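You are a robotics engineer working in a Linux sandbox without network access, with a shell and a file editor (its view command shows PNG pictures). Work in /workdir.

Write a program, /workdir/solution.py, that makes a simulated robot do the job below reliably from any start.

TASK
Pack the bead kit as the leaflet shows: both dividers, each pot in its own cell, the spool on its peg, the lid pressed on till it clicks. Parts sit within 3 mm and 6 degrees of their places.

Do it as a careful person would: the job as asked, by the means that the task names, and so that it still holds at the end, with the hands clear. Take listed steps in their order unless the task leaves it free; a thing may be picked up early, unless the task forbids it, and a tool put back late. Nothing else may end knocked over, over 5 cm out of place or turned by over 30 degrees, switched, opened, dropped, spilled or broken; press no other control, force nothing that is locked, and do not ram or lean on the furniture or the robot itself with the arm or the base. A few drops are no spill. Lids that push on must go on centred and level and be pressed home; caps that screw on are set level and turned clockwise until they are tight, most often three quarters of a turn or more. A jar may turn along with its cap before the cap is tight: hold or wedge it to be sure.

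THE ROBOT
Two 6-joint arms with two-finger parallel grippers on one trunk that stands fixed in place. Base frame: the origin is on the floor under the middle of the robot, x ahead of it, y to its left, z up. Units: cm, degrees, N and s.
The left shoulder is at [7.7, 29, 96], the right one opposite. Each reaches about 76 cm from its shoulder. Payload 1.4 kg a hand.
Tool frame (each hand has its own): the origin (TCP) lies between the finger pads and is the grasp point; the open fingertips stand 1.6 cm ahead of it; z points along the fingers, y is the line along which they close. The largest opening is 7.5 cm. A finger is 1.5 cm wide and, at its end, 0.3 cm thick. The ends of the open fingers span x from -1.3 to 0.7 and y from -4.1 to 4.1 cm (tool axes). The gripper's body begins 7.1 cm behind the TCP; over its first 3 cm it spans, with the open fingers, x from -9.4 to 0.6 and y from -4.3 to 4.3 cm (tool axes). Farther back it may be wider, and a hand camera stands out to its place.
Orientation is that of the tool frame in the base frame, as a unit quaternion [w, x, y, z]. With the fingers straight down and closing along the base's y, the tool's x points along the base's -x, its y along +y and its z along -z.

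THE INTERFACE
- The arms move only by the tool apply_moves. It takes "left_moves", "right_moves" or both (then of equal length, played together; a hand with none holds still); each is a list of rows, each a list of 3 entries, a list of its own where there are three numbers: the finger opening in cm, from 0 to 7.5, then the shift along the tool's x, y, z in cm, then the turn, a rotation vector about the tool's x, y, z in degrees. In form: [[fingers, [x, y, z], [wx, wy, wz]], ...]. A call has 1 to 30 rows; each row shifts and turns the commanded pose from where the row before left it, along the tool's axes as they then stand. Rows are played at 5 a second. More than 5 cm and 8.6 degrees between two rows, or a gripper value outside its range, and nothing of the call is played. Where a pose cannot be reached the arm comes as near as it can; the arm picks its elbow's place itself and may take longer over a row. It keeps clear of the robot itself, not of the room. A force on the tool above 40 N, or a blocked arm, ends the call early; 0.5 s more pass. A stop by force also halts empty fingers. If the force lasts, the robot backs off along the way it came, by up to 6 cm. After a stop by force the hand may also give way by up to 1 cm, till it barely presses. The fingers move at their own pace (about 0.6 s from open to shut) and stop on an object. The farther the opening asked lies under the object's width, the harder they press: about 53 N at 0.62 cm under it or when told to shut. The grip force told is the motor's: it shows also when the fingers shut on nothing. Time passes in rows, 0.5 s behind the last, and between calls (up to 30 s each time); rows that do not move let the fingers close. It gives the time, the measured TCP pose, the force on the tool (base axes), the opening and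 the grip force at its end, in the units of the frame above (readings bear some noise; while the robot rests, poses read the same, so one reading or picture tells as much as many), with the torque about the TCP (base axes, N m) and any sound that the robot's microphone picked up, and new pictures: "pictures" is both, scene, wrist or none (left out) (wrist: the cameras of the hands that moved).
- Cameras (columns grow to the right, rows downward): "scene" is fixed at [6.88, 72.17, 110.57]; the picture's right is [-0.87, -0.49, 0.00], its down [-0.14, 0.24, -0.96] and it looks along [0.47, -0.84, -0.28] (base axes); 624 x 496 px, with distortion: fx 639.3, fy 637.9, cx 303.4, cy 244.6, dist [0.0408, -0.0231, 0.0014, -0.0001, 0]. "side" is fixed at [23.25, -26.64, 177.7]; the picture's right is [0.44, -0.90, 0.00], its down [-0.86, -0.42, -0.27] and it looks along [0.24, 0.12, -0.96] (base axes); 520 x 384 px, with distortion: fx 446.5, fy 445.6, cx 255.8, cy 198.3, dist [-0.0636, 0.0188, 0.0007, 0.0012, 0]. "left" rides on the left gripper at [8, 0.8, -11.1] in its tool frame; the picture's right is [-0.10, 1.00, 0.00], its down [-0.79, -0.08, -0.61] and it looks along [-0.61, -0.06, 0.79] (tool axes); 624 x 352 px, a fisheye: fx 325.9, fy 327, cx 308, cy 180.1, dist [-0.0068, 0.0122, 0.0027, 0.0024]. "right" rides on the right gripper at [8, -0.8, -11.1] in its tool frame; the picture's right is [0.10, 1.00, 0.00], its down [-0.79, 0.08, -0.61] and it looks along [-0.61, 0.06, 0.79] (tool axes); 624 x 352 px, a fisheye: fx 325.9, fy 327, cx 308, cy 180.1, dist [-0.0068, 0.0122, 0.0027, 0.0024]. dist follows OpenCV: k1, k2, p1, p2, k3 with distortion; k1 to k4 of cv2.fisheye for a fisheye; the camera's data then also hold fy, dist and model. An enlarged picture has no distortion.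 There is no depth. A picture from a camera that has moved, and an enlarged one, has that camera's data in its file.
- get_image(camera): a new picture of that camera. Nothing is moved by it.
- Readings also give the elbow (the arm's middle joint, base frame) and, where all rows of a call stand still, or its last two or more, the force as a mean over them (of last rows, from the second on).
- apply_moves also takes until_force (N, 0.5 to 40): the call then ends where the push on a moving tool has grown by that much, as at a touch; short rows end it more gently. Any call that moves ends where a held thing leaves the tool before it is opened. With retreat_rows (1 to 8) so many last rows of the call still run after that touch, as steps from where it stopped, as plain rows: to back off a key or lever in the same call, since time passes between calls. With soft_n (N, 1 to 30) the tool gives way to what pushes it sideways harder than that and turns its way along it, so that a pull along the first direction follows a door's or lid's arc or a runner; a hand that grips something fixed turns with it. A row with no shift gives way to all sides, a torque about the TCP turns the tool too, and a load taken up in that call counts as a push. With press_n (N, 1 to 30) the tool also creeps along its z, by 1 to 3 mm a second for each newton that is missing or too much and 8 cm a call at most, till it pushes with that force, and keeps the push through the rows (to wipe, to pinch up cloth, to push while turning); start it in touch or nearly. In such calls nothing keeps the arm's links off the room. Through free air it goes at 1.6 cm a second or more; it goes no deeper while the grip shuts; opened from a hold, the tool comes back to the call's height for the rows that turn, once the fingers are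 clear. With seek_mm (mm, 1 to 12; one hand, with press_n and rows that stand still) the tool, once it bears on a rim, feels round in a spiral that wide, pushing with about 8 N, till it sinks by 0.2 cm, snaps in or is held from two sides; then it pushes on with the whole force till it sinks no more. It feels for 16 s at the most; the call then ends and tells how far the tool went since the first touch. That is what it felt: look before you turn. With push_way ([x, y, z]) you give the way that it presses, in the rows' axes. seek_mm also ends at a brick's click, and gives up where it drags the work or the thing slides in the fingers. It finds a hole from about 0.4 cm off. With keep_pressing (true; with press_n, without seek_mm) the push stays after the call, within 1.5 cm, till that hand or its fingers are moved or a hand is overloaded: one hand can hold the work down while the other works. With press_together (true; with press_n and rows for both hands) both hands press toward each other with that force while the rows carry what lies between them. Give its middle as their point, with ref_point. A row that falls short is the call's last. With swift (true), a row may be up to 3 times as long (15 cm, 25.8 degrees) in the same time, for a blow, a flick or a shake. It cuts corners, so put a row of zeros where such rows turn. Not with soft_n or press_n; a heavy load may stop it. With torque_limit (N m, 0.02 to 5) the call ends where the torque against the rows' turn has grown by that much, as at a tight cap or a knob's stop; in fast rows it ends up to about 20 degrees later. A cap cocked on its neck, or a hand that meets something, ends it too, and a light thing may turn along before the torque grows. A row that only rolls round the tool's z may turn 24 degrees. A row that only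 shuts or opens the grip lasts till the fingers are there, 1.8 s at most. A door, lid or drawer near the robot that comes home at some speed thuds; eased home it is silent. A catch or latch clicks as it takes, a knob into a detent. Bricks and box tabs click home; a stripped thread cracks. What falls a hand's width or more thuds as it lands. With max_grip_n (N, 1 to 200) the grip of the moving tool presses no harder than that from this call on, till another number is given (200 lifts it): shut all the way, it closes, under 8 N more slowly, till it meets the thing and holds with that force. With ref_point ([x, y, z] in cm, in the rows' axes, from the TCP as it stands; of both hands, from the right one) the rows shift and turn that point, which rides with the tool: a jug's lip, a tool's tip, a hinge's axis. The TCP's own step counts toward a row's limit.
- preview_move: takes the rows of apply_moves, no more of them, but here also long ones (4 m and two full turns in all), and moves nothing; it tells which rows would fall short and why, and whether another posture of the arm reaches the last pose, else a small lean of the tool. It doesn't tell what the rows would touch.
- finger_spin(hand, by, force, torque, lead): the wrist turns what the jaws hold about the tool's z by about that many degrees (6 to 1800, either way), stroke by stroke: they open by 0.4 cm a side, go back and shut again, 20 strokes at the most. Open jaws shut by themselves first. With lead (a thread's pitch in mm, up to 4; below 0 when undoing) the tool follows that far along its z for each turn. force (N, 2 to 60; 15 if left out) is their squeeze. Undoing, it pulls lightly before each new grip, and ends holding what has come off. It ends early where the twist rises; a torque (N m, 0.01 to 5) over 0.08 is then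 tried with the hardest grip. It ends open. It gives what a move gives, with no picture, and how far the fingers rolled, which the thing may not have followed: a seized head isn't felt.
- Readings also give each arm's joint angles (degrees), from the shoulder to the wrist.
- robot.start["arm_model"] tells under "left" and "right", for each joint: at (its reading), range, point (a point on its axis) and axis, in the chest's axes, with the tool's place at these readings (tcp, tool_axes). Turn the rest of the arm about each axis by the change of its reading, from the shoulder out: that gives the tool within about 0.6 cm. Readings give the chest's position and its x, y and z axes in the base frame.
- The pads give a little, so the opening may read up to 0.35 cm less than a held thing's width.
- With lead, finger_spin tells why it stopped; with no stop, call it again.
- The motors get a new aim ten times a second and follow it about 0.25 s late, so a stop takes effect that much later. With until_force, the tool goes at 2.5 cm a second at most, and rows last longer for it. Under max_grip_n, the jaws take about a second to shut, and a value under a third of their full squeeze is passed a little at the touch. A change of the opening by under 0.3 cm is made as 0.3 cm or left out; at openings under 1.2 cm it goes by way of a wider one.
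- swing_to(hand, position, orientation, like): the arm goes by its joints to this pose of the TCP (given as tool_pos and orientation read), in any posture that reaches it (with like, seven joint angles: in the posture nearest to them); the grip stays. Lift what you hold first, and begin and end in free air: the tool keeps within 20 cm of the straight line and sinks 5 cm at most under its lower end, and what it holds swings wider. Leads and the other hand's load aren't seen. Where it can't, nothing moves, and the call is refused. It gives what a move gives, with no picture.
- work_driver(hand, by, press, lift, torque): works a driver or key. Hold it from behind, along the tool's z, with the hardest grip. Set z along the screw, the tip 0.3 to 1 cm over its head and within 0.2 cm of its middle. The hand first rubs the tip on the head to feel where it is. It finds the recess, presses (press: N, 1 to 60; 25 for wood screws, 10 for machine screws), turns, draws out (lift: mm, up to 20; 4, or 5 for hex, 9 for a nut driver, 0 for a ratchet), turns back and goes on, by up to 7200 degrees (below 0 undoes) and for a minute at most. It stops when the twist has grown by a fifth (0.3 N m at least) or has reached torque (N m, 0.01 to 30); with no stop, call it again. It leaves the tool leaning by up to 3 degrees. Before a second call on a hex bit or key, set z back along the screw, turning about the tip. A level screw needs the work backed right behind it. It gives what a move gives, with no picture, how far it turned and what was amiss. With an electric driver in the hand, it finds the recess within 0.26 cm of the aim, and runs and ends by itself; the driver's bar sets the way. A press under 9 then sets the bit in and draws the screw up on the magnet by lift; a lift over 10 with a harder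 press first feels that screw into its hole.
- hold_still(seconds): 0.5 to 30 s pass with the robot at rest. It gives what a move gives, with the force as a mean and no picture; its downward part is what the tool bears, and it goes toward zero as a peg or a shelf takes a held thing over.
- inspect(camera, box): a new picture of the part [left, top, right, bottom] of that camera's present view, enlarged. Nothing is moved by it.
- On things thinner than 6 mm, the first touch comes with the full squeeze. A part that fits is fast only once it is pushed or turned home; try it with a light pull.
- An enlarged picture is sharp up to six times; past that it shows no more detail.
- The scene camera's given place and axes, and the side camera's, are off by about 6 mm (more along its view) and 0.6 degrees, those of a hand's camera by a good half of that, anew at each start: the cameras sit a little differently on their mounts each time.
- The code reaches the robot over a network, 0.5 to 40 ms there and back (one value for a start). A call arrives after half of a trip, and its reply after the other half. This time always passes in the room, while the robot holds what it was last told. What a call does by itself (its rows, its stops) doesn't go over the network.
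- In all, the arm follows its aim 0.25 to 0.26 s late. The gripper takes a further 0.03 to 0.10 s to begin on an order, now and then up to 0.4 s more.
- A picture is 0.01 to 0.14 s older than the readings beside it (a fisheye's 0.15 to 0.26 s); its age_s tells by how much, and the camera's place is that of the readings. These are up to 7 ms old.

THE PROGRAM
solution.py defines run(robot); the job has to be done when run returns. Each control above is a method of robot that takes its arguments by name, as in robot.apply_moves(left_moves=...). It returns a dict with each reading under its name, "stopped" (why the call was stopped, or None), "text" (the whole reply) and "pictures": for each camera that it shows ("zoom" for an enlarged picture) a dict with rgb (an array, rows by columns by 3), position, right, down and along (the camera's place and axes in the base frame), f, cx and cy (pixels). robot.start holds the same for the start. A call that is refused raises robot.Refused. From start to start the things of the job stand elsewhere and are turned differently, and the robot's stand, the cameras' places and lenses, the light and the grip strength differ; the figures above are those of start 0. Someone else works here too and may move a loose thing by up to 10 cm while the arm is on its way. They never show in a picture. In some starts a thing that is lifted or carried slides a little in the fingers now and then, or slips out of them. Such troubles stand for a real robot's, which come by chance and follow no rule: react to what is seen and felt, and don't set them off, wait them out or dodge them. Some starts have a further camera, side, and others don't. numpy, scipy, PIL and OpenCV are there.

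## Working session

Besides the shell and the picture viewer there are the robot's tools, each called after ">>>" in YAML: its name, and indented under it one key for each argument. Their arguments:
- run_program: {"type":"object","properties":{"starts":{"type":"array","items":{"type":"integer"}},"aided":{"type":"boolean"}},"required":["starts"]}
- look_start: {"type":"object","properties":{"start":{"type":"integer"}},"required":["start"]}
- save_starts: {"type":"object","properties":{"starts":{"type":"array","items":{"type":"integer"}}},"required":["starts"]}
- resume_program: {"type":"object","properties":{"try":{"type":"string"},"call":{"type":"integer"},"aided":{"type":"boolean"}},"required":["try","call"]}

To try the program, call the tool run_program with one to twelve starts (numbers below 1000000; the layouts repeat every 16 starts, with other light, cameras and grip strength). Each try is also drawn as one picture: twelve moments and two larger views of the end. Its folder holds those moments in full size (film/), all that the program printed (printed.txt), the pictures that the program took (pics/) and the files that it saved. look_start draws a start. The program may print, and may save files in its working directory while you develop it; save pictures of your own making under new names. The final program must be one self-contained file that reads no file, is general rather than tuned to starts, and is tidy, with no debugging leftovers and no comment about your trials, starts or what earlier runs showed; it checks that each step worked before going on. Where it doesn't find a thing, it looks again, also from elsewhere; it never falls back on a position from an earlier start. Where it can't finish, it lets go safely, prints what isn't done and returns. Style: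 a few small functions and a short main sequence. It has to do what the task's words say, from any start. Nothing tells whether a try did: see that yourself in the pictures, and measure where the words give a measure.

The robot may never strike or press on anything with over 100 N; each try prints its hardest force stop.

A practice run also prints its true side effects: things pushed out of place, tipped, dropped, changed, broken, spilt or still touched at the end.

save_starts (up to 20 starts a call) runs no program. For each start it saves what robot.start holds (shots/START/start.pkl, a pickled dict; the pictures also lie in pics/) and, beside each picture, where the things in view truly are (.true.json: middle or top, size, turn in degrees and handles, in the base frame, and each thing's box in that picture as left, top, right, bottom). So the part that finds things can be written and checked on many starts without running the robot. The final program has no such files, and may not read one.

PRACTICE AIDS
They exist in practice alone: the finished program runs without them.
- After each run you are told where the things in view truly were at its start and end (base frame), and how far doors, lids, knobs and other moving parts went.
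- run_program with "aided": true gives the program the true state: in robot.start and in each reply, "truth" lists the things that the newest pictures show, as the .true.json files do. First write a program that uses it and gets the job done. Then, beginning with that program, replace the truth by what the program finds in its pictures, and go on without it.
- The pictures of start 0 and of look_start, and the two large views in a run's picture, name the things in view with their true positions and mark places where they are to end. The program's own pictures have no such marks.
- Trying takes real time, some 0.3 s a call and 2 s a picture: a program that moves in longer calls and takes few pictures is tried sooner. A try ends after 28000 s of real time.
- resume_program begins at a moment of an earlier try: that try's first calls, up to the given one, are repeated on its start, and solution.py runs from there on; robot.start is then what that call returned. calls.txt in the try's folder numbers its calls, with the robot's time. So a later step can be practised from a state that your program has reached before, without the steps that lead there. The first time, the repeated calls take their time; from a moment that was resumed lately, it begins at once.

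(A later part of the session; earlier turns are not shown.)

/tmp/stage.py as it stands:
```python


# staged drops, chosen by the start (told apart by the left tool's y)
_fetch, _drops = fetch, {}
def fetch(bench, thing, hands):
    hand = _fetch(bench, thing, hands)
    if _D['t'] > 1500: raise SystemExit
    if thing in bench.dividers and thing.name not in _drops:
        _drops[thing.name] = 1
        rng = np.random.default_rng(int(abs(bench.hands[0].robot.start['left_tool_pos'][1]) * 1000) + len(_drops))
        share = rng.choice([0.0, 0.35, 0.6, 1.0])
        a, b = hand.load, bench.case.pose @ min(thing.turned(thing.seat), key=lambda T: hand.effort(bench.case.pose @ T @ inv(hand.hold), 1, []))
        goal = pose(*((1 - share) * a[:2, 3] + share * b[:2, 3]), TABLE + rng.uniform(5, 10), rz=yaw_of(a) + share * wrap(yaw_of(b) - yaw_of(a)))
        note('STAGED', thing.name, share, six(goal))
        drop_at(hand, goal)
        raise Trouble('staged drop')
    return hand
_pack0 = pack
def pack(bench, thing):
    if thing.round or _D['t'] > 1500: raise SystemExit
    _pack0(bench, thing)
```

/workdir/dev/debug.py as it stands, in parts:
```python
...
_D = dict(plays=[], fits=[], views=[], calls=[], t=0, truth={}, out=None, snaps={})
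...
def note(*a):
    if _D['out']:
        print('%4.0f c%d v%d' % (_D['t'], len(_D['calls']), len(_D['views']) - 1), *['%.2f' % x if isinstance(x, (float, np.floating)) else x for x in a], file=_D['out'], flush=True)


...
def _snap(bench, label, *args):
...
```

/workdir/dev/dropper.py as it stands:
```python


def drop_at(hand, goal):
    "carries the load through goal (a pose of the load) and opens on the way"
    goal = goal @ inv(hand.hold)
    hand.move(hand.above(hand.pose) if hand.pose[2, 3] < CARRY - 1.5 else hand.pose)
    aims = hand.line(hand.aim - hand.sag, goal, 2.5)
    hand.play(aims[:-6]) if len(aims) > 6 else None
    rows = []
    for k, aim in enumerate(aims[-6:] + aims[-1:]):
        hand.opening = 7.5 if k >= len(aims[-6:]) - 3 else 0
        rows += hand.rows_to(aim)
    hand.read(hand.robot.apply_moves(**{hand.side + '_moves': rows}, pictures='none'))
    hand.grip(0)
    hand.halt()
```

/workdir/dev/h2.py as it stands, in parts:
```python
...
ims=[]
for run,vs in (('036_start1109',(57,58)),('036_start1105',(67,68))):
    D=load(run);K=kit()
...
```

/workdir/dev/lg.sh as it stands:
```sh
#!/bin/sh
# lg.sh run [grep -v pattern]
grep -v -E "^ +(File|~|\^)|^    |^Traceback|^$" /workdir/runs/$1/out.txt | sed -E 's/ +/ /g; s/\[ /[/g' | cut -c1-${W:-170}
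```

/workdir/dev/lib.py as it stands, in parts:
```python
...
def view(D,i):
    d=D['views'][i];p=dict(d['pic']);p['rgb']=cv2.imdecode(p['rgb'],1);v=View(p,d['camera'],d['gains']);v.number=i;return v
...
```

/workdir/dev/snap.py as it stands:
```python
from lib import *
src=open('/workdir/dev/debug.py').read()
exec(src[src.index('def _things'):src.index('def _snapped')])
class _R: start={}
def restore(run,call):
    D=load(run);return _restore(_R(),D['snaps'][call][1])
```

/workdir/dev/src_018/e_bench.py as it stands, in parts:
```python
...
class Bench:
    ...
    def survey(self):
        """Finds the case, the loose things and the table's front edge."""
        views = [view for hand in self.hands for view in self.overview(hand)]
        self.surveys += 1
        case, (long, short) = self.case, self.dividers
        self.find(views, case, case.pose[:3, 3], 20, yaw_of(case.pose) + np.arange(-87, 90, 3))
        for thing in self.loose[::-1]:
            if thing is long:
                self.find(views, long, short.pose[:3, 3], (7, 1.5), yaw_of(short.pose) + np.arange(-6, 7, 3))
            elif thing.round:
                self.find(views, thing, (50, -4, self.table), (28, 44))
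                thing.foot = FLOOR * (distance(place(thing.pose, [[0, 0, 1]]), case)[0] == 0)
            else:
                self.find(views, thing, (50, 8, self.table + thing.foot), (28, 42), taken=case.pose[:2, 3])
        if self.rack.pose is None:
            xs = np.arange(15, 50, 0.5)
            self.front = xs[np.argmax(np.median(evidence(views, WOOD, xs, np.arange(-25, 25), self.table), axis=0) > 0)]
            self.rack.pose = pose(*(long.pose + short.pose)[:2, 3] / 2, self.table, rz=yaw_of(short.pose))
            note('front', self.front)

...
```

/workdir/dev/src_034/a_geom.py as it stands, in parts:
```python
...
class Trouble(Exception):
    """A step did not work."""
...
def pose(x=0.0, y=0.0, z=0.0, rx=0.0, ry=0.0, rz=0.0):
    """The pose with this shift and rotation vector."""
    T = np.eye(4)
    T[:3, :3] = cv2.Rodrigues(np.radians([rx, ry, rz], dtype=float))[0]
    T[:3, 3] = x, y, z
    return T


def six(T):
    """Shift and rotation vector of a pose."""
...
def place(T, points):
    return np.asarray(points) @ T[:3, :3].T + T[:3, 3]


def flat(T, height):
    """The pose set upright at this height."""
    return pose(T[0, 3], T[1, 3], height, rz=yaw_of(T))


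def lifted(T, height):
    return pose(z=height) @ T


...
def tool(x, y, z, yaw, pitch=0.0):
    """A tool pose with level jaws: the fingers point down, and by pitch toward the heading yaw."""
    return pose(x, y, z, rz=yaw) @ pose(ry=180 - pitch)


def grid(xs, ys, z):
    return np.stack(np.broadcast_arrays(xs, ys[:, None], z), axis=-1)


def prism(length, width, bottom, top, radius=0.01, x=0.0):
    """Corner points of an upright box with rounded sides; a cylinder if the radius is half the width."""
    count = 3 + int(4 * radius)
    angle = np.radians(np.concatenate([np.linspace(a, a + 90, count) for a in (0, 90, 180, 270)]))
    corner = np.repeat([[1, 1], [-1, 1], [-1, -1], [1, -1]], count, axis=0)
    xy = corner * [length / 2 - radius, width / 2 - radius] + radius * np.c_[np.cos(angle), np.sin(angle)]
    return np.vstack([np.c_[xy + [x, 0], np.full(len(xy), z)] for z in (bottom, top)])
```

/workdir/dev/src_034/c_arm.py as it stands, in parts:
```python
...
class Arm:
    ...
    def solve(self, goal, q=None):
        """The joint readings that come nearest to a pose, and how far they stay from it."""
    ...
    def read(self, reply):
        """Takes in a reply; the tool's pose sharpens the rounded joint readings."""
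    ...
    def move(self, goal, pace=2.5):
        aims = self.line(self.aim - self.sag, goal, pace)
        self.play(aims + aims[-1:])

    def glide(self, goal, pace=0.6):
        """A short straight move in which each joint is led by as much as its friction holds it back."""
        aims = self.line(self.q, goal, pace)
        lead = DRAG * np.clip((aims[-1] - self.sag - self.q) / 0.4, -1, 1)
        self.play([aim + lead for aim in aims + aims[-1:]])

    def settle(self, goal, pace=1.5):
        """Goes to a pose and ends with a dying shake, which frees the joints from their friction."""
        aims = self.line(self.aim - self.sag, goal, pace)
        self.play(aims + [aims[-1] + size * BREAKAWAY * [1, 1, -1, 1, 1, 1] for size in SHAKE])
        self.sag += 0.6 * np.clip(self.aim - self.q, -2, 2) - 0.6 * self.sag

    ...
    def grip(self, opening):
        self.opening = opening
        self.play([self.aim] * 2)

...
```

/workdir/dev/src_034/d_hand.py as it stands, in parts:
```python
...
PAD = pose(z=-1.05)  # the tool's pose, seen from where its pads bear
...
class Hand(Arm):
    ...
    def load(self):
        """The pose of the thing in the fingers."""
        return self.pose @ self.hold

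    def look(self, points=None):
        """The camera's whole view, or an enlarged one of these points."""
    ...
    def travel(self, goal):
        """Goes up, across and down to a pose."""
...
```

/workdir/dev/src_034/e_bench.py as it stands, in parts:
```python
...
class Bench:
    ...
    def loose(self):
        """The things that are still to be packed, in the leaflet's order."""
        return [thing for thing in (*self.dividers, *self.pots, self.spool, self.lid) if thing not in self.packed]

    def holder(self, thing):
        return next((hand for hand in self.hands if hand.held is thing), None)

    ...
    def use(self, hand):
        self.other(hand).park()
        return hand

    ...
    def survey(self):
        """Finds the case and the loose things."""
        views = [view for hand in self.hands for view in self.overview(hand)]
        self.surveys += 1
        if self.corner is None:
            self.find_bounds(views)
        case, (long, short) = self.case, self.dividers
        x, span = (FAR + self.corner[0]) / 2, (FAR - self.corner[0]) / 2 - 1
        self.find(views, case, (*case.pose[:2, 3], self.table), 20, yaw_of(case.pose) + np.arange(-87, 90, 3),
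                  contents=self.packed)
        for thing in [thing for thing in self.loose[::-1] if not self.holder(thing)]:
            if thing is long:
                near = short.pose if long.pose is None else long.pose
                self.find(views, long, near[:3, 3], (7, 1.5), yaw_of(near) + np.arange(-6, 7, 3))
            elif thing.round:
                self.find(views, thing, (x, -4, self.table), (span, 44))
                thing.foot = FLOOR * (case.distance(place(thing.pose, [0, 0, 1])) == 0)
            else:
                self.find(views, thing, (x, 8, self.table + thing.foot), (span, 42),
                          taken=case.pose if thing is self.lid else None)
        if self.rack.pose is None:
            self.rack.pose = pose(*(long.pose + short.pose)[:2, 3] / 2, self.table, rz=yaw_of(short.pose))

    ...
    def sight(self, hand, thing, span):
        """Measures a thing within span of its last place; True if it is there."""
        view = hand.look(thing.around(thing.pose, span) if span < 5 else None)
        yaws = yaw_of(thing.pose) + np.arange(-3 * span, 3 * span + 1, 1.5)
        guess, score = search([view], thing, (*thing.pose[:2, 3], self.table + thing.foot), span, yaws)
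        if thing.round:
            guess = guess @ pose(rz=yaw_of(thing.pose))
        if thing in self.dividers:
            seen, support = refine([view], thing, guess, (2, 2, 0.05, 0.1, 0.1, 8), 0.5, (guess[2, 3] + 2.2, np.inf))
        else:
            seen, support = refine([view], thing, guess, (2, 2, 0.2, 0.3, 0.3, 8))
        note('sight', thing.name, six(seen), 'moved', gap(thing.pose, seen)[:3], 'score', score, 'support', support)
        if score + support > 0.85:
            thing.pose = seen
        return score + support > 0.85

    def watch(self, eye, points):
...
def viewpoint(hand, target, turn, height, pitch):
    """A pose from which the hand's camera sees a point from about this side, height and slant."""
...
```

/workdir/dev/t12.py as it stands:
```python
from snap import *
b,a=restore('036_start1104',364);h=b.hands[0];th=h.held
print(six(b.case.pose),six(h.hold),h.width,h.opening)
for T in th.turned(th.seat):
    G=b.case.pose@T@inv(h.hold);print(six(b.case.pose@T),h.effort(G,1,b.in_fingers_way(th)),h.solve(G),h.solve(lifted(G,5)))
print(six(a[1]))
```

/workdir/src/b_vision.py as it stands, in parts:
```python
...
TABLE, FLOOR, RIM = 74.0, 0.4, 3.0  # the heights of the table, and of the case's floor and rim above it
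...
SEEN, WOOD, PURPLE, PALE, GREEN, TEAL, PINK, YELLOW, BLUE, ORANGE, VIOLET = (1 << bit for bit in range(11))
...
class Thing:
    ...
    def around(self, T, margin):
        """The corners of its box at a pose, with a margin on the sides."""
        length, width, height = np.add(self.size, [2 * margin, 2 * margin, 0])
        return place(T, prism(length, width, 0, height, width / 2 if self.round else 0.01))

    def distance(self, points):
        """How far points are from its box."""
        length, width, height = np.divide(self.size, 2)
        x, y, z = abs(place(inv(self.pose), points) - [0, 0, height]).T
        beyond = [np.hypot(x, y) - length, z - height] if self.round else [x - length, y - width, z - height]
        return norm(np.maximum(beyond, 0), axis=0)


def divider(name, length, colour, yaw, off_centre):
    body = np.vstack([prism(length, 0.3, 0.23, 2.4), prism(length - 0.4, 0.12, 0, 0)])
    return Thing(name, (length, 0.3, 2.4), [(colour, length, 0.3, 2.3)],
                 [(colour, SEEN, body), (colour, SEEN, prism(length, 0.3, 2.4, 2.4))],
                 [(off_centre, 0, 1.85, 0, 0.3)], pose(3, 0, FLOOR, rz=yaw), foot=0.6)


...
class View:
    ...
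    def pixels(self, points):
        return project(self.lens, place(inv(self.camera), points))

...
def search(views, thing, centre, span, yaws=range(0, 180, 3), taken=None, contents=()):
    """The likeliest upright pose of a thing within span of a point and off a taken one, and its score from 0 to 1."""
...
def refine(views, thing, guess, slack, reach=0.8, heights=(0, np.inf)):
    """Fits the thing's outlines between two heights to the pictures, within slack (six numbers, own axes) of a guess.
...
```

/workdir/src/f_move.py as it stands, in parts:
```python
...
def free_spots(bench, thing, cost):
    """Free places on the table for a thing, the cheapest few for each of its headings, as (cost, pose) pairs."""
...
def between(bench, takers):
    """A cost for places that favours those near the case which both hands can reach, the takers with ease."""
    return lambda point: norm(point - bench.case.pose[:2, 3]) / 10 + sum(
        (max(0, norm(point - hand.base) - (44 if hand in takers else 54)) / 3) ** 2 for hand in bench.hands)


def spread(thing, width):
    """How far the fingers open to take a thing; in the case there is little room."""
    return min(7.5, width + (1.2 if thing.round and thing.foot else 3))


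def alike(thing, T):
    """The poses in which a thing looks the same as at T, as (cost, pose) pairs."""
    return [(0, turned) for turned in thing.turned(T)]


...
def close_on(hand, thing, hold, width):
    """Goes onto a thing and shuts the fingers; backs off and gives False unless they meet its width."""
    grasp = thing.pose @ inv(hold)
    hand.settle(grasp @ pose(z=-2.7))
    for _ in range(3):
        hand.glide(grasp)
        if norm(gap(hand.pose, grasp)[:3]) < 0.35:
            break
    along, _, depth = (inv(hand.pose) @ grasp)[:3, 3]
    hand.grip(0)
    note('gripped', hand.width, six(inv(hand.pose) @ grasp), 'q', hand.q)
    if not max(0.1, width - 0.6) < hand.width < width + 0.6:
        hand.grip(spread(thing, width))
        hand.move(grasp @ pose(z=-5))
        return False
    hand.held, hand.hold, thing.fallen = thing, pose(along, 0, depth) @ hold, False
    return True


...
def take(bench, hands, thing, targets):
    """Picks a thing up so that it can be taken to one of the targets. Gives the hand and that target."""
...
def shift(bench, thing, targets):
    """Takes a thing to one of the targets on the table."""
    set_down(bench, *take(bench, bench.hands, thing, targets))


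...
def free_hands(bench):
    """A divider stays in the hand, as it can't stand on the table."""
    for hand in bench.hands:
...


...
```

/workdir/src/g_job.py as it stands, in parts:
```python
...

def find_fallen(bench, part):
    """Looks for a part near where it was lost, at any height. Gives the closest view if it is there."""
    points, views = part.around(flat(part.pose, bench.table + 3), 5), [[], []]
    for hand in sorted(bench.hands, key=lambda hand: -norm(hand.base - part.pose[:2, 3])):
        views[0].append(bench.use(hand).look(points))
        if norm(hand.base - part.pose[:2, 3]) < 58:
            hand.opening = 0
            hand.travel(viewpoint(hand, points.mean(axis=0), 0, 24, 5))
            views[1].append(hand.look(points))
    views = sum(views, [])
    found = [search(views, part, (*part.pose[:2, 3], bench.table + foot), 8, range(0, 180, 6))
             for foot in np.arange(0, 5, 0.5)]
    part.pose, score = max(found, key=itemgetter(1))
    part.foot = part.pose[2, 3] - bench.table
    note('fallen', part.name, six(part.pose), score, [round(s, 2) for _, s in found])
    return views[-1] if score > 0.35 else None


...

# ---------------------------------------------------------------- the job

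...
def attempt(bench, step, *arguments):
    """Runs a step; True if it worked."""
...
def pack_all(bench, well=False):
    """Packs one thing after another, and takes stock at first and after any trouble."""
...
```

```bash
cd /workdir/dev && cat >> t12.py <<'EOF'
print(G, h.base, h.offset, h.low, h.high)
for d in (0,-1,-2,-3,-4,-5,-6):
    print(d,h.solve(pose(d*.79,-d*.61)@G))
EOF
python3 t12.py | tail -14
```

```text
[ 43.02   0.15  74.19  -0.07  -0.11 142.18] inf (array([  58.31,   52.32,   82.72,   53.83,  108.19, -115.00]), np.float64(17.56141187588615)) (array([  58.31,   46.66,   80.59,   61.62,  108.19, -115.00]), np.float64(17.56141187595072))
[ 43.02   0.15  74.19   0.09  -0.05 -37.82] inf (array([ 38.63,  78.01,  24.00,  78.79,  90.45,   1.81]), np.float64(11.419575165777697)) (array([ 38.63,  73.59,  24.00,  81.70,  90.45,   1.81]), np.float64(1.0819167150260196))
[  3.00   0.00   0.40   0.00   0.00  90.00]
[[-0.79  0.61  0.00 44.47]
 [ 0.61  0.79  0.00 -0.98]
 [-0.00  0.00 -1.00 76.94]
 [ 0.00  0.00  0.00  1.00]] [  5.01  29.51] [-0.89  0.77  0.95 -3.37 -0.35 -1.89] [-145.00  -85.00   24.00  -85.00    5.00 -115.00] [ 170.00  115.00  172.00   85.00  175.00  115.00]
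0 (array([ 38.63,  78.01,  24.00,  78.79,  90.45,   1.81]), np.float64(11.419575165777697))
-1 (array([ 38.63,  79.25,  24.00,  78.33,  90.45,   1.81]), np.float64(0.021591118473294528))
-2 (array([ 38.63,  72.50,  37.65,  71.48,  90.45,   1.81]), np.float64(0.0008603644818305277))
-3 (array([ 38.63,  68.14,  46.40,  67.09,  90.45,   1.81]), np.float64(0.00013325672491631456))
-4 (array([ 38.63,  64.65,  53.36,  63.62,  90.45,   1.82]), np.float64(0.002108149450859298))
-5 (array([ 38.63,  61.65,  59.31,  60.67,  90.45,   1.82]), np.float64(0.0008078905116674979))
-6 (array([ 38.63,  58.97,  64.61,  58.05,  90.45,   1.82]), np.float64(0.00036009692494385904))
```

```bash
cd /workdir/dev && cat > t13.py <<'EOF'
from snap import *
cases=[('036_start1104',146,'up'),('036_start1104',290,'flat'),('036_start1105',146,'flat'),('036_start1106',186,'up'),('036_start1107',143,'up'),('036_start1108',125,'flat'),('036_start1109',144,'flat'),('036_start1105',205,'?'),('036_start1105',302,'flat')]
for run,call,what in cases:
    D=load(run);b,(d,)=restore(run,call)
    vi=[i for i,v in enumerate(D['views']) if call<v['call']<=call+11][:4]
    vs=[view(D,i) for i in vi];colour,length,*_=d.faces[0]
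    plate=replace(d,size=(length,2.4,0.3),faces=[(colour,length,2.4,0.3)])
    print(run,what,vi,D['views'][vi[-1]]['truth'][d.name]['centre'],D['views'][vi[-1]]['truth'][d.name].get('tilt'),D['views'][vi[-1]]['truth'][d.name]['yaw'])
    for name,part in (('plate',plate),('top',d),('3',replace(d,faces=[(colour,length,.3,z) for z in (.4,1.2,2.2)])),('2',replace(d,faces=[(colour,length,.3,z) for z in (.3,2.2)]))):
        f=[search(vs,part,(*d.pose[:2,3],b.table+foot),8,range(0,180,4)) for foot in np.arange(0,4,.4)]
        T,s=max(f,key=itemgetter(1));print('   %-6s %.2f'%(name,s),six(T)[[0,1,2,5]],np.array([x[1] for x in f]))
EOF
time python3 t13.py | cut -c1-170
```

```text
036_start1104 up [50, 51, 52, 53] [40.2, 9.5, 75.2] 0 -69.0
   plate  0.35 [  40.83   10.06   74.25  112.00] [ 0.35  0.35  0.34  0.33  0.31  0.27  0.24  0.21  0.18  0.14]
   top    0.60 [  40.23    9.46   73.85  112.00] [ 0.60  0.38  0.35  0.34  0.35  0.32  0.30  0.31  0.32  0.30]
   3      0.41 [  40.43    9.26   74.65  112.00] [ 0.39  0.35  0.41  0.40  0.39  0.36  0.27  0.23  0.21  0.19]
   2      0.39 [  40.23    9.46   75.45  112.00] [ 0.37  0.26  0.28  0.36  0.39  0.39  0.25  0.19  0.18  0.18]
036_start1104 flat [87, 88, 89, 90] [45.0, 14.1, 75.5] 90 -77.0
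   plate  0.78 [  45.24   14.04   75.05  104.00] [ 0.58  0.65  0.75  0.78  0.74  0.68  0.61  0.56  0.51  0.47]
   top    0.43 [  45.44   14.04   73.85  100.00] [ 0.43  0.37  0.35  0.35  0.34  0.33  0.29  0.27  0.26  0.25]
   3      0.36 [  45.64   14.04   73.85  100.00] [ 0.36  0.36  0.35  0.34  0.32  0.30  0.28  0.26  0.25  0.24]
   2      0.34 [  44.24   13.84   75.05  100.00] [ 0.33  0.32  0.34  0.34  0.30  0.30  0.30  0.30  0.28  0.27]
036_start1105 flat [50, 51, 52, 53] [36.0, 0.1, 74.5] 90 -44.0
   plate  0.70 [  36.06    0.22   73.97  136.00] [ 0.70  0.68  0.63  0.53  0.42  0.30  0.33  0.34  0.31  0.30]
   top    0.35 [  42.46    6.42   76.77  120.00] [ 0.27  0.26  0.24  0.25  0.26  0.27  0.30  0.35  0.35  0.21]
   3      0.30 [  36.46    0.42   73.97  136.00] [ 0.30  0.29  0.26  0.24  0.24  0.19  0.20  0.24  0.26  0.24]
   2      0.33 [  36.46    0.22   73.97  136.00] [ 0.33  0.30  0.32  0.28  0.30  0.20  0.18  0.23  0.26  0.21]
036_start1106 up [52, 53, 54, 55] [40.4, 19.6, 76.6] 0 -77.0
   plate  0.56 [  41.32   21.09   74.69  104.00] [ 0.55  0.55  0.56  0.55  0.54  0.54  0.52  0.51  0.48  0.45]
   top    0.68 [  40.32   19.29   75.09  104.00] [ 0.61  0.64  0.67  0.68  0.64  0.57  0.49  0.42  0.43  0.42]
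   3      0.49 [  40.52   19.49   75.09  104.00] [ 0.42  0.45  0.49  0.49  0.46  0.45  0.46  0.45  0.40  0.38]
   2      0.46 [  40.72   19.49   74.69  104.00] [ 0.37  0.42  0.46  0.45  0.38  0.33  0.33  0.34  0.35  0.34]
036_start1107 up [50, 51, 52, 53] [41.5, 5.1, 75.6] 0 -52.0
   plate  0.43 [  42.10    5.64   74.55  128.00] [ 0.40  0.40  0.43  0.43  0.42  0.40  0.35  0.30  0.25  0.19]
   top    0.67 [  41.90    4.84   73.75  128.00] [ 0.67  0.62  0.52  0.37  0.27  0.21  0.21  0.20  0.28  0.28]
   3      0.50 [  41.90    4.84   74.95  128.00] [ 0.34  0.36  0.44  0.50  0.43  0.39  0.29  0.17  0.16  0.15]
   2      0.38 [  41.90    5.04   74.55  128.00] [ 0.32  0.34  0.38  0.37  0.36  0.36  0.32  0.21  0.16  0.17]
036_start1108 flat [49, 50, 51, 52] [37.0, 9.1, 75.6] 88 152.0
   plate  0.63 [  36.81    9.62   75.16  144.00] [ 0.44  0.52  0.60  0.63  0.62  0.53  0.42  0.33  0.27  0.25]
   top    0.33 [  36.21    9.22   73.96  136.00] [ 0.33  0.27  0.24  0.22  0.21  0.29  0.28  0.24  0.25  0.27]
   3      0.31 [  37.21    9.62   73.96  148.00] [ 0.31  0.30  0.31  0.27  0.25  0.23  0.20  0.19  0.16  0.15]
   2      0.30 [  37.01    9.62   74.76  144.00] [ 0.29  0.29  0.30  0.29  0.28  0.28  0.25  0.20  0.16  0.14]
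036_start1109 flat [50, 51, 52, 53] [44.3, 12.1, 74.1] 90 159.0
   plate  0.62 [  44.36   12.29   73.92  160.00] [ 0.62  0.54  0.45  0.35  0.29  0.25  0.22  0.23  0.21  0.19]
   top    0.49 [  48.56    8.49   73.92  144.00] [ 0.49  0.32  0.31  0.27  0.22  0.23  0.19  0.18  0.19  0.19]
   3      0.26 [  44.76   12.49   73.92  156.00] [ 0.26  0.22  0.21  0.23  0.19  0.21  0.17  0.14  0.12  0.12]
   2      0.27 [  44.16   11.49   73.92  156.00] [ 0.27  0.22  0.21  0.22  0.19  0.21  0.18  0.19  0.18  0.12]
036_start1105 ? [63, 64, 65, 66] [46.9, -22.2, 75.9] 85 165.0
   plate  0.67 [ 47.28 -22.50  75.97 172.00] [ 0.36  0.47  0.57  0.60  0.65  0.67  0.63  0.56  0.52  0.48]
   top    0.51 [ 46.08 -38.50  75.97 108.00] [ 0.34  0.37  0.43  0.47  0.48  0.51  0.51  0.50  0.47  0.47]
   3      0.48 [ 46.08 -38.30  77.57 108.00] [ 0.27  0.29  0.30  0.31  0.35  0.42  0.45  0.47  0.47  0.48]
   2      0.48 [ 46.28 -38.70  77.57 104.00] [ 0.24  0.29  0.31  0.31  0.32  0.39  0.44  0.44  0.46  0.48]
036_start1105 flat [80, 81, 82, 83] [31.2, 4.4, 74.1] 90 -118.0
   plate  0.85 [ 31.37   4.61  73.97  64.00] [ 0.85  0.73  0.60  0.49  0.41  0.39  0.40  0.39  0.38  0.38]
   top    0.35 [ 24.57   5.41  74.37  88.00] [ 0.35  0.35  0.34  0.30  0.31  0.31  0.27  0.28  0.27  0.22]
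   3      0.37 [ 24.77   6.21  73.97  92.00] [ 0.37  0.37  0.36  0.33  0.32  0.32  0.28  0.28  0.28  0.25]
   2      0.38 [ 30.57   4.61  73.97  64.00] [ 0.38  0.35  0.36  0.32  0.31  0.31  0.29  0.27  0.27  0.25]
real	0m52.685s
user	0m52.246s
sys	0m0.327s
```

```bash
cd /workdir && cp -r src dev/src_036 && cat > /tmp/e4.py <<'EOF'
import sys,re
sys.path.insert(0,'dev'); from ed import sub
s=open('src/g_job.py').read()
a=s.index('def find_fallen'); b=s.index('# ---------------------------------------------------------------- the job')
s=s[:a]+'''def look_about(bench, thing):
    """Views from both hands of the place where a thing was lost; the last is the closest."""
    points, views = thing.around(flat(thing.pose, bench.table + 3), 5), []
    for hand in sorted(bench.hands, key=lambda hand: -norm(hand.base - thing.pose[:2, 3])):
        views.insert(0, bench.use(hand).look(points))
        if norm(hand.base - thing.pose[:2, 3]) < 58:
            hand.opening = 0
            hand.travel(viewpoint(hand, points.mean(axis=0), 0, 24, 5))
            views.append(hand.look(points))
    return views


def find_fallen(bench, views, part):
    """Finds a part near where it was lost, at any height. Gives its score."""
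    found = [search(views, part, (*part.pose[:2, 3], bench.table + foot), 8, range(0, 180, 5))
             for foot in np.arange(0.2, 5, 0.5)]
    part.pose, score = max(found, key=itemgetter(1))
    part.foot = part.pose[2, 3] - bench.table
    note('fallen', part.name, six(part.pose), score, np.array([s for _, s in found]))
    return score


def recover_lid(bench, lid):
    """Stands the lid back on the table after a fall near the case. It may lie askew, so only its handle counts."""
    handle = replace(lid, faces=[(VIOLET, 6.2, 1.25, 4.5)], shapes=[(VIOLET, *lid.shapes[1][1:])],
                     grips=lid.grips[:1], fallen=False)
    if bench.case.distance(lid.pose[:3, 3]) < 14 and find_fallen(bench, look_about(bench, lid), handle) > 0.35:
        shift(bench, handle, free_spots(bench, handle, between(bench, bench.hands)))
        lid.pose = handle.pose


def recover_divider(bench, divider):
    """Finds a fallen divider. If it lies flat, as a plate whose y points to its top, it is passed to the left hand."""
    colour, length, *_ = divider.faces[0]
    plate = replace(divider, size=(length, 2.4, 0.3), faces=[(colour, length, 2.4, 0.3)],
                    shapes=[(colour, SEEN, prism(length, 2.4, 0, 0.3))], period=360)
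    views = look_about(bench, divider)
    if find_fallen(bench, views, divider) > find_fallen(bench, views, plate):
        return
    plate.pose, support = refine(views[-1:], plate, plate.pose, (2, 2, 0.3, 8, 8, 8))
    lines = views[-1].pixels(place(plate.pose, grid(np.linspace(-1, 1, 41), np.array([-0.7, 0.7]), 0.3)))
    notched = cv2.remap(views[-1].rgb, np.float32(lines), None, cv2.INTER_LINEAR).std(axis=1).sum(axis=1)
    note('notch', six(plate.pose), support, notched)
    if (notched[1] > notched[0]) != (divider is bench.dividers[0]):  # the long one is notched at the top
        plate.pose = plate.pose @ pose(rz=180)
    if support < 0.55 or not attempt(bench, hand_over, plate, divider):
        free_hands(bench)
        divider.pose = plate.pose
        raise Trouble(f'the {divider.name} lies flat')


def pinches(bench, plate, places):
    """The grips on a plate's edges, at these places along it, that have no wall of the case in their way."""
    cells, grips = Thing('cells', (10, 8.8, RIM), pose=bench.case.pose @ pose(3)), []
    for x in places:
        swept = place(plate.pose, [[x + dx, y, 0.3] for dx in (-0.7, 0.7) for y in np.linspace(-2, 2, 9)])
        if bench.case.distance(swept).all() or not cells.distance(swept).any():
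            grips += [(x, 0, 0.3, yaw, 2.3) for yaw in (0, 180)]
    return grips


def hand_over(bench, plate, divider):
    """The right hand pinches the plate by its edges and holds it upright; the left one takes it by its faces."""
    taker, giver = bench.hands
    plate.grips = pinches(bench, plate, (0, -1.5, 1.5, -3, 3))
    shift(bench, plate, free_spots(bench, plate, between(bench, [giver])))
    plate.grips = pinches(bench, plate, [1.6 - plate.size[0] / 2])
    take(bench, [giver], plate, alike(plate, plate.pose))
    giver.travel(lifted(giver.pose, 6))
    giver.move(pose(37, 10, TABLE + 13, rz=-35) @ pose(rx=75) @ inv(giver.hold))
    giver.settle(giver.pose)
    guess, hold, views = giver.load @ pose(0, -1.2, 0.15, rx=-90), inv(tool(1.9, 0, 1.85, 0, 20) @ PAD), []
    taker.opening = 2.5
    for tilt in (-25, 0):
        taker.move(guess @ pose(rx=tilt) @ inv(hold) @ pose(z=-7))
        views.append(taker.look(divider.around(guess, 2)))
    fits = [refine(views, divider, guess @ pose(*start), (1, 1, 1, 2, 2, 3), 1.2)
            for start in product((-1, 0), (-0.8, 0, 0.8), (-0.8, 0, 0.8))]
    divider.pose, support = max(fits, key=itemgetter(1))
    note('handed', six(inv(guess) @ divider.pose), support, np.array([s for _, s in fits]), giver.q, taker.q)
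    if support < 0.3 or not close_on(taker, divider, hold, 0.3):
        raise Trouble(f'the {divider.name} did not pass from hand to hand')
    giver.held = None
    giver.grip(4)
    giver.glide(giver.pose @ pose(z=-2))
    giver.move(giver.pose @ pose(z=-5))


'''+s[b:]
open('src/g_job.py','w').write(s)
sub('f_move.py',("(1.2 if thing.round and thing.foot else 3)","(1.2 if thing.foot and (thing.round or thing.fallen) else 3)"),
 ("< hand.width < width + 0.6:","< hand.width < width + 0.3:"))
sub('e_bench.py',("""        for thing in [thing for thing in self.loose[::-1] if not self.holder(thing)]:
            if thing is long:
""","""        for thing in self.loose[::-1]:
            if self.holder(thing) or thing.fallen and thing in self.dividers:
                continue
            if thing is long:
"""),
("""        if score + support > 0.85:
            thing.pose = seen
        return score + support > 0.85
""","""        there = score + support > 0.85 and all(seen[:2, 3] > self.corner + 0.5)
        if there:
            thing.pose = seen
        return there
"""))
EOF
python3 /tmp/e4.py && cd dev && cat > t14.py <<'EOF'
from snap import *
b,a=restore('036_start1104',364);L,R=b.hands;d=b.dividers[0]
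for P in (pose(32,13,TABLE+13,rz=-31),pose(37,10,TABLE+13,rz=-35),pose(38,12,TABLE+13,rz=-33)):
  print(six(P))
  for yaw in (0,180):
    for pitch in (0,20):
      G=P@pose(rx=75)@tool(-3.35,0,.3,yaw,pitch)@PAD;print('giver',yaw,pitch,*R.solve(G))
  guess=P@pose(rx=75)@pose(0,-1.2,.15,rx=-90)
  for tilt,z in ((-25,-7),(0,-7),(0,0)):
    T=guess@pose(rx=tilt)@tool(1.9,0,1.85,0,20)@PAD@pose(z=z);print('taker',*L.solve(T),'cam',(T@L.mount)[:3,3])
EOF
python3 t14.py; grep -h "gripped 0\.[3-9]" /workdir/runs/0[23]*/out.txt | cut -c1-100; grep -h bounds /workdir/runs/029*/out.txt
```

```text
[ 32.00  13.00  87.00   0.00   0.00 -31.00]
giver 0 0 [ 57.63  37.47 138.88 -72.49  86.65  93.91] 0.0036226409338574917
giver 0 20 [ 69.09  36.81 139.05 -70.92 117.70  97.18] 4.833821052461074e-05
giver 180 0 [ 73.31  37.95 136.84 -70.55 101.79 -81.98] 0.000638074698882234
giver 180 20 [ 62.15  36.92 139.99 -73.23  71.03 -84.89] 1.648112947351009e-05
taker [  2.67  16.25 105.61  59.50  46.40 -19.87] 0.00012983834755602922 cam [ 27.48  28.40  98.48]
taker [ 19.99   1.15 111.70  51.40  72.38  -4.58] 2.6970886821892072e-05 cam [  24.19   22.93  102.08]
taker [ 23.87   9.58 117.59  35.91  73.58  -0.71] 0.0026617830458324134 cam [ 25.37  20.24  95.73]
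[ 37.00  10.00  87.00   0.00   0.00 -35.00]
giver 0 0 [ 49.39  37.81 137.62 -71.48  82.57  92.81] 0.0019450568321332017
giver 0 20 [ 60.71  37.01 138.99 -71.66 113.50  95.86] 3.451090468218797e-05
giver 180 0 [ 65.05  37.90 137.22 -71.08  97.69 -83.12] 0.0010788331374910172
giver 180 20 [ 53.79  37.02 139.18 -72.10  66.81 -86.10] 1.8627695437377203e-05
taker [  7.42  29.25  86.95  64.43  46.40 -18.82] 6.591446376237595e-05 cam [ 33.57  25.68  98.48]
taker [21.81 14.61 96.03 54.29 71.74 -6.77] 0.0009072396707852144 cam [  29.90   20.45  102.08]
taker [ 25.17  22.05 101.00  40.83  72.74  -3.39] 0.00012590021881443844 cam [ 30.89  17.68  95.73]
[ 38.00  12.00  87.00   0.00   0.00 -33.00]
giver 0 0 [ 49.38  39.58 131.93 -67.49  80.62  92.28] 0.0004112368101413486
giver 0 20 [ 59.94  38.63 134.02 -68.62 110.82  95.06] 1.029733365407059e-05
giver 180 0 [ 64.08  39.41 132.50 -67.97  94.82 -83.90] 0.000440025916685683
giver 180 20 [ 53.45  38.61 133.76 -68.00  64.55 -86.78] 6.790377903729602e-06
taker [  4.14  30.22  85.45  66.20  46.40 -20.60] 8.299828732120831e-05 cam [ 34.02  27.55  98.48]
taker [18.32 14.84 95.70 54.88 71.32 -8.28] 0.0009657195736045727 cam [  30.54   22.20  102.08]
taker [ 21.76  22.14 100.84  41.34  72.32  -4.80] 0.00014277641791479967 cam [ 31.63  19.47  95.73]
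 223 c99 v29 gripped 0.58 [ 0.05 -0.01  0.07  0.13  0.14 -0.00] q [ 25.83  64.55  59.58  12.36  94.6
 192 c87 v32 gripped 0.58 [ 0.05  0.15 -0.10  0.07 -0.04  0.07] q [ 29.04  58.09  65.94  48.58  94.9
 187 c86 v32 gripped 0.60 [ 0.17 -0.08 -0.17  0.07  0.10 -0.02] q [  24.03   39.42  103.34   41.09  
 182 c83 v32 gripped 0.56 [ 0.06  0.01 -0.14  0.07 -0.09  0.09] q [ 43.16  47.73  86.85  45.13  88.5
 182 c82 v32 gripped 0.57 [-0.16  0.11 -0.43 -0.18 -0.32  0.10] q [  24.65   38.79  105.58   39.97  
 192 c84 v32 gripped 0.42 [ 0.09 -0.25  0.02  0.30  0.09  0.15] q [ 34.97  59.41  63.48  54.02  90.5
 183 c83 v32 gripped 0.55 [-0.01 -0.04 -0.12  0.11 -0.04  0.05] q [ 43.12  47.68  86.92  45.22  88.5
 190 c84 v32 gripped 0.56 [ 0.04 -0.06 -0.06  0.10  0.07 -0.00] q [ 34.99  59.03  64.50  53.49  90.5
 163 c75 v31 bounds 30.00 -51.50 63.00
 166 c75 v31 bounds 30.00 -46.00 45.50
 167 c76 v31 bounds 30.00 -46.50 46.00
 162 c76 v31 bounds 26.00 -36.50 57.00
 166 c77 v31 bounds 35.50 -36.50 56.50
 164 c75 v31 bounds 25.00 -45.50 46.00
 160 c75 v31 bounds 30.00 -36.50 57.00
 160 c76 v31 bounds 30.00 -36.50 57.00
 301 c144 v57 bounds 26.00 -41.00 51.00
 170 c78 v31 bounds 30.50 -41.00 51.50
 164 c77 v31 bounds 26.00 -41.00 51.50
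 169 c76 v31 bounds 35.00 -41.00 51.00
```

```bash
cd /workdir && python3 - <<'EOF'
import sys
sys.path.insert(0,'dev'); from ed import sub
sub('f_move.py',("< hand.width < width + 0.3:","< hand.width < width + 0.6:"))
sub('g_job.py',("(x, 0, 0.3, yaw, 2.3)","(x, 0, 0.3, yaw, 2.2)"),("pose(37, 10, TABLE + 13, rz=-35)","pose(38, 12, TABLE + 13, rz=-33)"))
EOF
cat > /tmp/b2.py <<'EOF'


_recover = recover_divider
def recover_divider(bench, divider):
    globals()['recover_divider'] = _snapped_recover
    _D['t0'] = None
    pack_all(bench)
def _snapped_recover(bench, divider):
    _snap(bench, 'recover_divider ' + divider.name, divider)
    _recover(bench, divider)
_pack0 = pack
def pack(bench, thing):
    _D['t0'] = _D['t0'] or _D['t']
    if not thing.fallen or _D['t'] > _D['t0'] + 300: raise SystemExit
    _pack0(bench, thing)
EOF
python3 dev/rs.py 036_start1109 144 /tmp/b2.py
```

```text
recover_divider long divider 144
```

>>> resume_program:
  try: "036_start1109"
  call: 144
  aided: true

```text
start 1109: the program ran to its end; ended at 545 s after 103 calls; force stops 1, the hardest at 40 N; side effects: kit long is still touched; picture: runs/037_start1109/film.png
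truly, at the start (base frame, cm): purple bead case middle [49.6, 4.3, 75.5], turned -15.0 degrees; long divider middle [46.7, 33.5, 75.8], turned -90.0 degrees; short divider middle [51.7, 33.5, 75.8], turned -90.0 degrees; pink bead pot middle [50.6, -19.9, 76.1], turned 101.0 degrees; yellow bead pot middle [56.0, -29.3, 76.1], turned 41.0 degrees; blue bead pot middle [48.9, -10.3, 76.1], turned -66.0 degrees; orange bead pot middle [70.3, 13.7, 76.1], turned 39.0 degrees; elastic cord spool middle [61.8, -10.4, 76.0], turned -160.0 degrees; clear case lid middle [69.7, 40.5, 76.7], turned 73.0 degrees; gift box middle [50.2, 65.5, 76.0], turned -90.0 degrees
truly, at the end (base frame, cm): purple bead case middle [47.0, 4.4, 75.5], turned 140.0 degrees; long divider middle [30.6, 30.7, 100.3], turned 111.0 degrees; short divider middle [51.7, 33.5, 75.8], turned -90.0 degrees; pink bead pot middle [50.6, -19.9, 76.1], turned 101.0 degrees; yellow bead pot middle [56.0, -29.3, 76.1], turned 41.0 degrees; blue bead pot middle [48.9, -10.3, 76.1], turned -66.0 degrees; orange bead pot middle [70.3, 13.7, 76.1], turned 39.0 degrees; elastic cord spool middle [61.8, -10.4, 76.0], turned -160.0 degrees; clear case lid middle [69.7, 40.5, 76.7], turned 73.0 degrees
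hand_over: stopped in row 2 (left hand): the force on the tool passed its limit at 40 N (the readings are from after the stop); the commanded pose is now the measured one
take_stock: the long divider lies flat
```

```bash
cd /workdir; W=230 dev/lg.sh 037_start1109 | grep -v " find " | head -50
```

```text
 0 c0 v-1 SNAP recover_divider long divider
 316 c2 v-1 SNAP recover_divider long divider
 339 c12 v3 fallen long divider [44.36 10.89 74.12 0.00 0.00 155.00] 0.36 [0.36 0.24 0.20 0.22 0.21 0.19 0.18 0.19 0.20 0.17]
 339 c12 v3 fallen long divider [44.56 12.09 74.12 0.00 0.00 165.00] 0.57 [0.57 0.44 0.32 0.26 0.20 0.18 0.16 0.13 0.16 0.17]
 339 c12 v3 notch [44.79 11.97 73.62 1.55 -1.61 159.03] 0.90 [135.97 13.64]
 339 c12 v3 plan long divider 3.48 ('left', array([40.50, -7.50, 60.00]), 'pitch', 0)
 345 c15 v4 sight long divider [44.62 12.23 73.83 0.01 0.02 -20.92] moved [-0.17 0.26 0.21] score 0.77 support 0.95
 356 c20 v4 !! stopped in row 2 (left hand): the force on the tool passed its limit at 40 N (the readings are from after the ['stopped in row 2 (left hand): the force on the tool passed its limit at 40 N (the readings are from aft
 356 c20 v4 TROUBLE stopped in row 2 (left hand): the force on the tool passed its limit at 40 N (the readings are from after the stop); the commanded pose is now the measured one
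 372 c28 v4 TROUBLE the long divider lies flat
 374 c30 v4 SNAP recover_divider long divider
 397 c39 v8 fallen long divider [51.47 7.88 74.12 0.00 0.00 140.00] 0.53 [0.53 0.33 0.32 0.28 0.26 0.27 0.29 0.26 0.24 0.23]
 397 c39 v8 fallen long divider [47.87 16.48 74.12 0.00 0.00 110.00] 0.79 [0.79 0.74 0.67 0.58 0.52 0.45 0.40 0.34 0.31 0.29]
 397 c39 v8 notch [47.89 16.37 73.88 5.75 5.13 107.73] 0.93 [133.54 1.45]
 397 c39 v8 plan long divider 4.18 ('left', array([40.50, -7.50, 60.00]), 'pitch', 0)
 405 c42 v9 sight long divider [47.94 16.44 73.75 -0.08 -0.12 -72.61] moved [0.05 0.07 -0.13] score 0.90 support 0.95
 414 c47 v9 gripped 2.30 [-0.14 0.05 0.46 0.07 -0.37 0.26] q [23.36 53.77 78.18 45.30 90.72 -48.01]
 435 c57 v9 set down [-0.03 0.20 -0.16 0.69 0.26 -0.07]
 439 c60 v9 plan long divider 0.19 ('right', array([40.53, -7.72, 60.06]), 'pitch', 0)
 459 c66 v10 sight long divider [40.28 -7.50 73.71 -0.24 0.35 59.86] moved [-0.26 0.22 -0.21] score 0.92 support 0.94
 468 c71 v10 gripped 2.29 [-0.16 0.13 0.43 0.18 -0.32 -0.12] q [35.19 43.19 97.88 33.09 88.46 -22.68]
 492 c81 v12 handed [-0.18 0.43 -0.31 -0.68 0.05 -0.46] 0.73 [0.31 0.06 0.08 0.72 0.72 0.72 0.72 0.72 0.72 0.30 0.09 0.09 0.72 0.73 0.72 0.72 0.72 0.72] [50.88 35.44 138.02 -73.98 82.31 90.11] [20.21 12.78 99.37 48.98 70.87 -5.89]
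 500 c84 v12 gripped 0.20 [0.01 0.08 -0.19 0.18 -0.07 -0.11] q [23.55 19.72 106.03 33.72 71.51 -2.97]
 545 c103 v18 SNAP pack long divider
 545 c103 v18 end
```

View /workdir/runs/037_start1109/film.png

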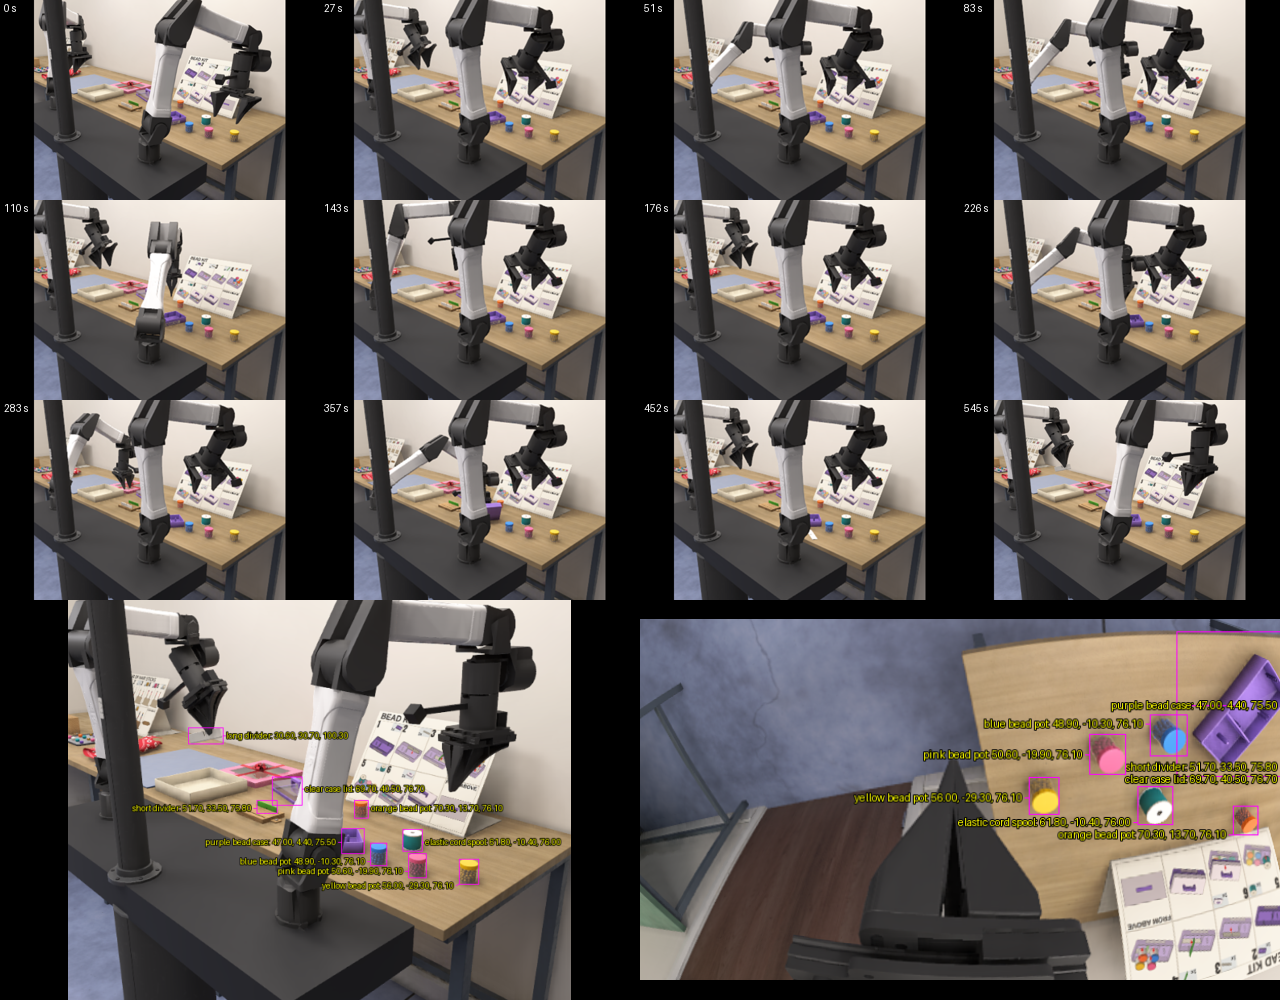

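```bash
cd /workdir && python3 - <<'EOF'
import sys
sys.path.insert(0,'dev'); from ed import sub
sub('g_job.py',("Thing('cells', (10, 8.8, RIM)","Thing('cells', (9.7, 8.5, RIM)"),("if bench.case.distance(swept).all() or","if bench.case.distance(swept).min() > 1.2 or"),("(0, -1.5, 1.5, -3, 3)","(0, -2, 2, -3.5, 3.5)"))
EOF
sed -i 's/1500/1150/g' /tmp/stage.py; cat dev/dropper.py /tmp/stage.py > /tmp/x.py && ./build.sh /tmp/x.py && echo ok
```

```text
ok
```

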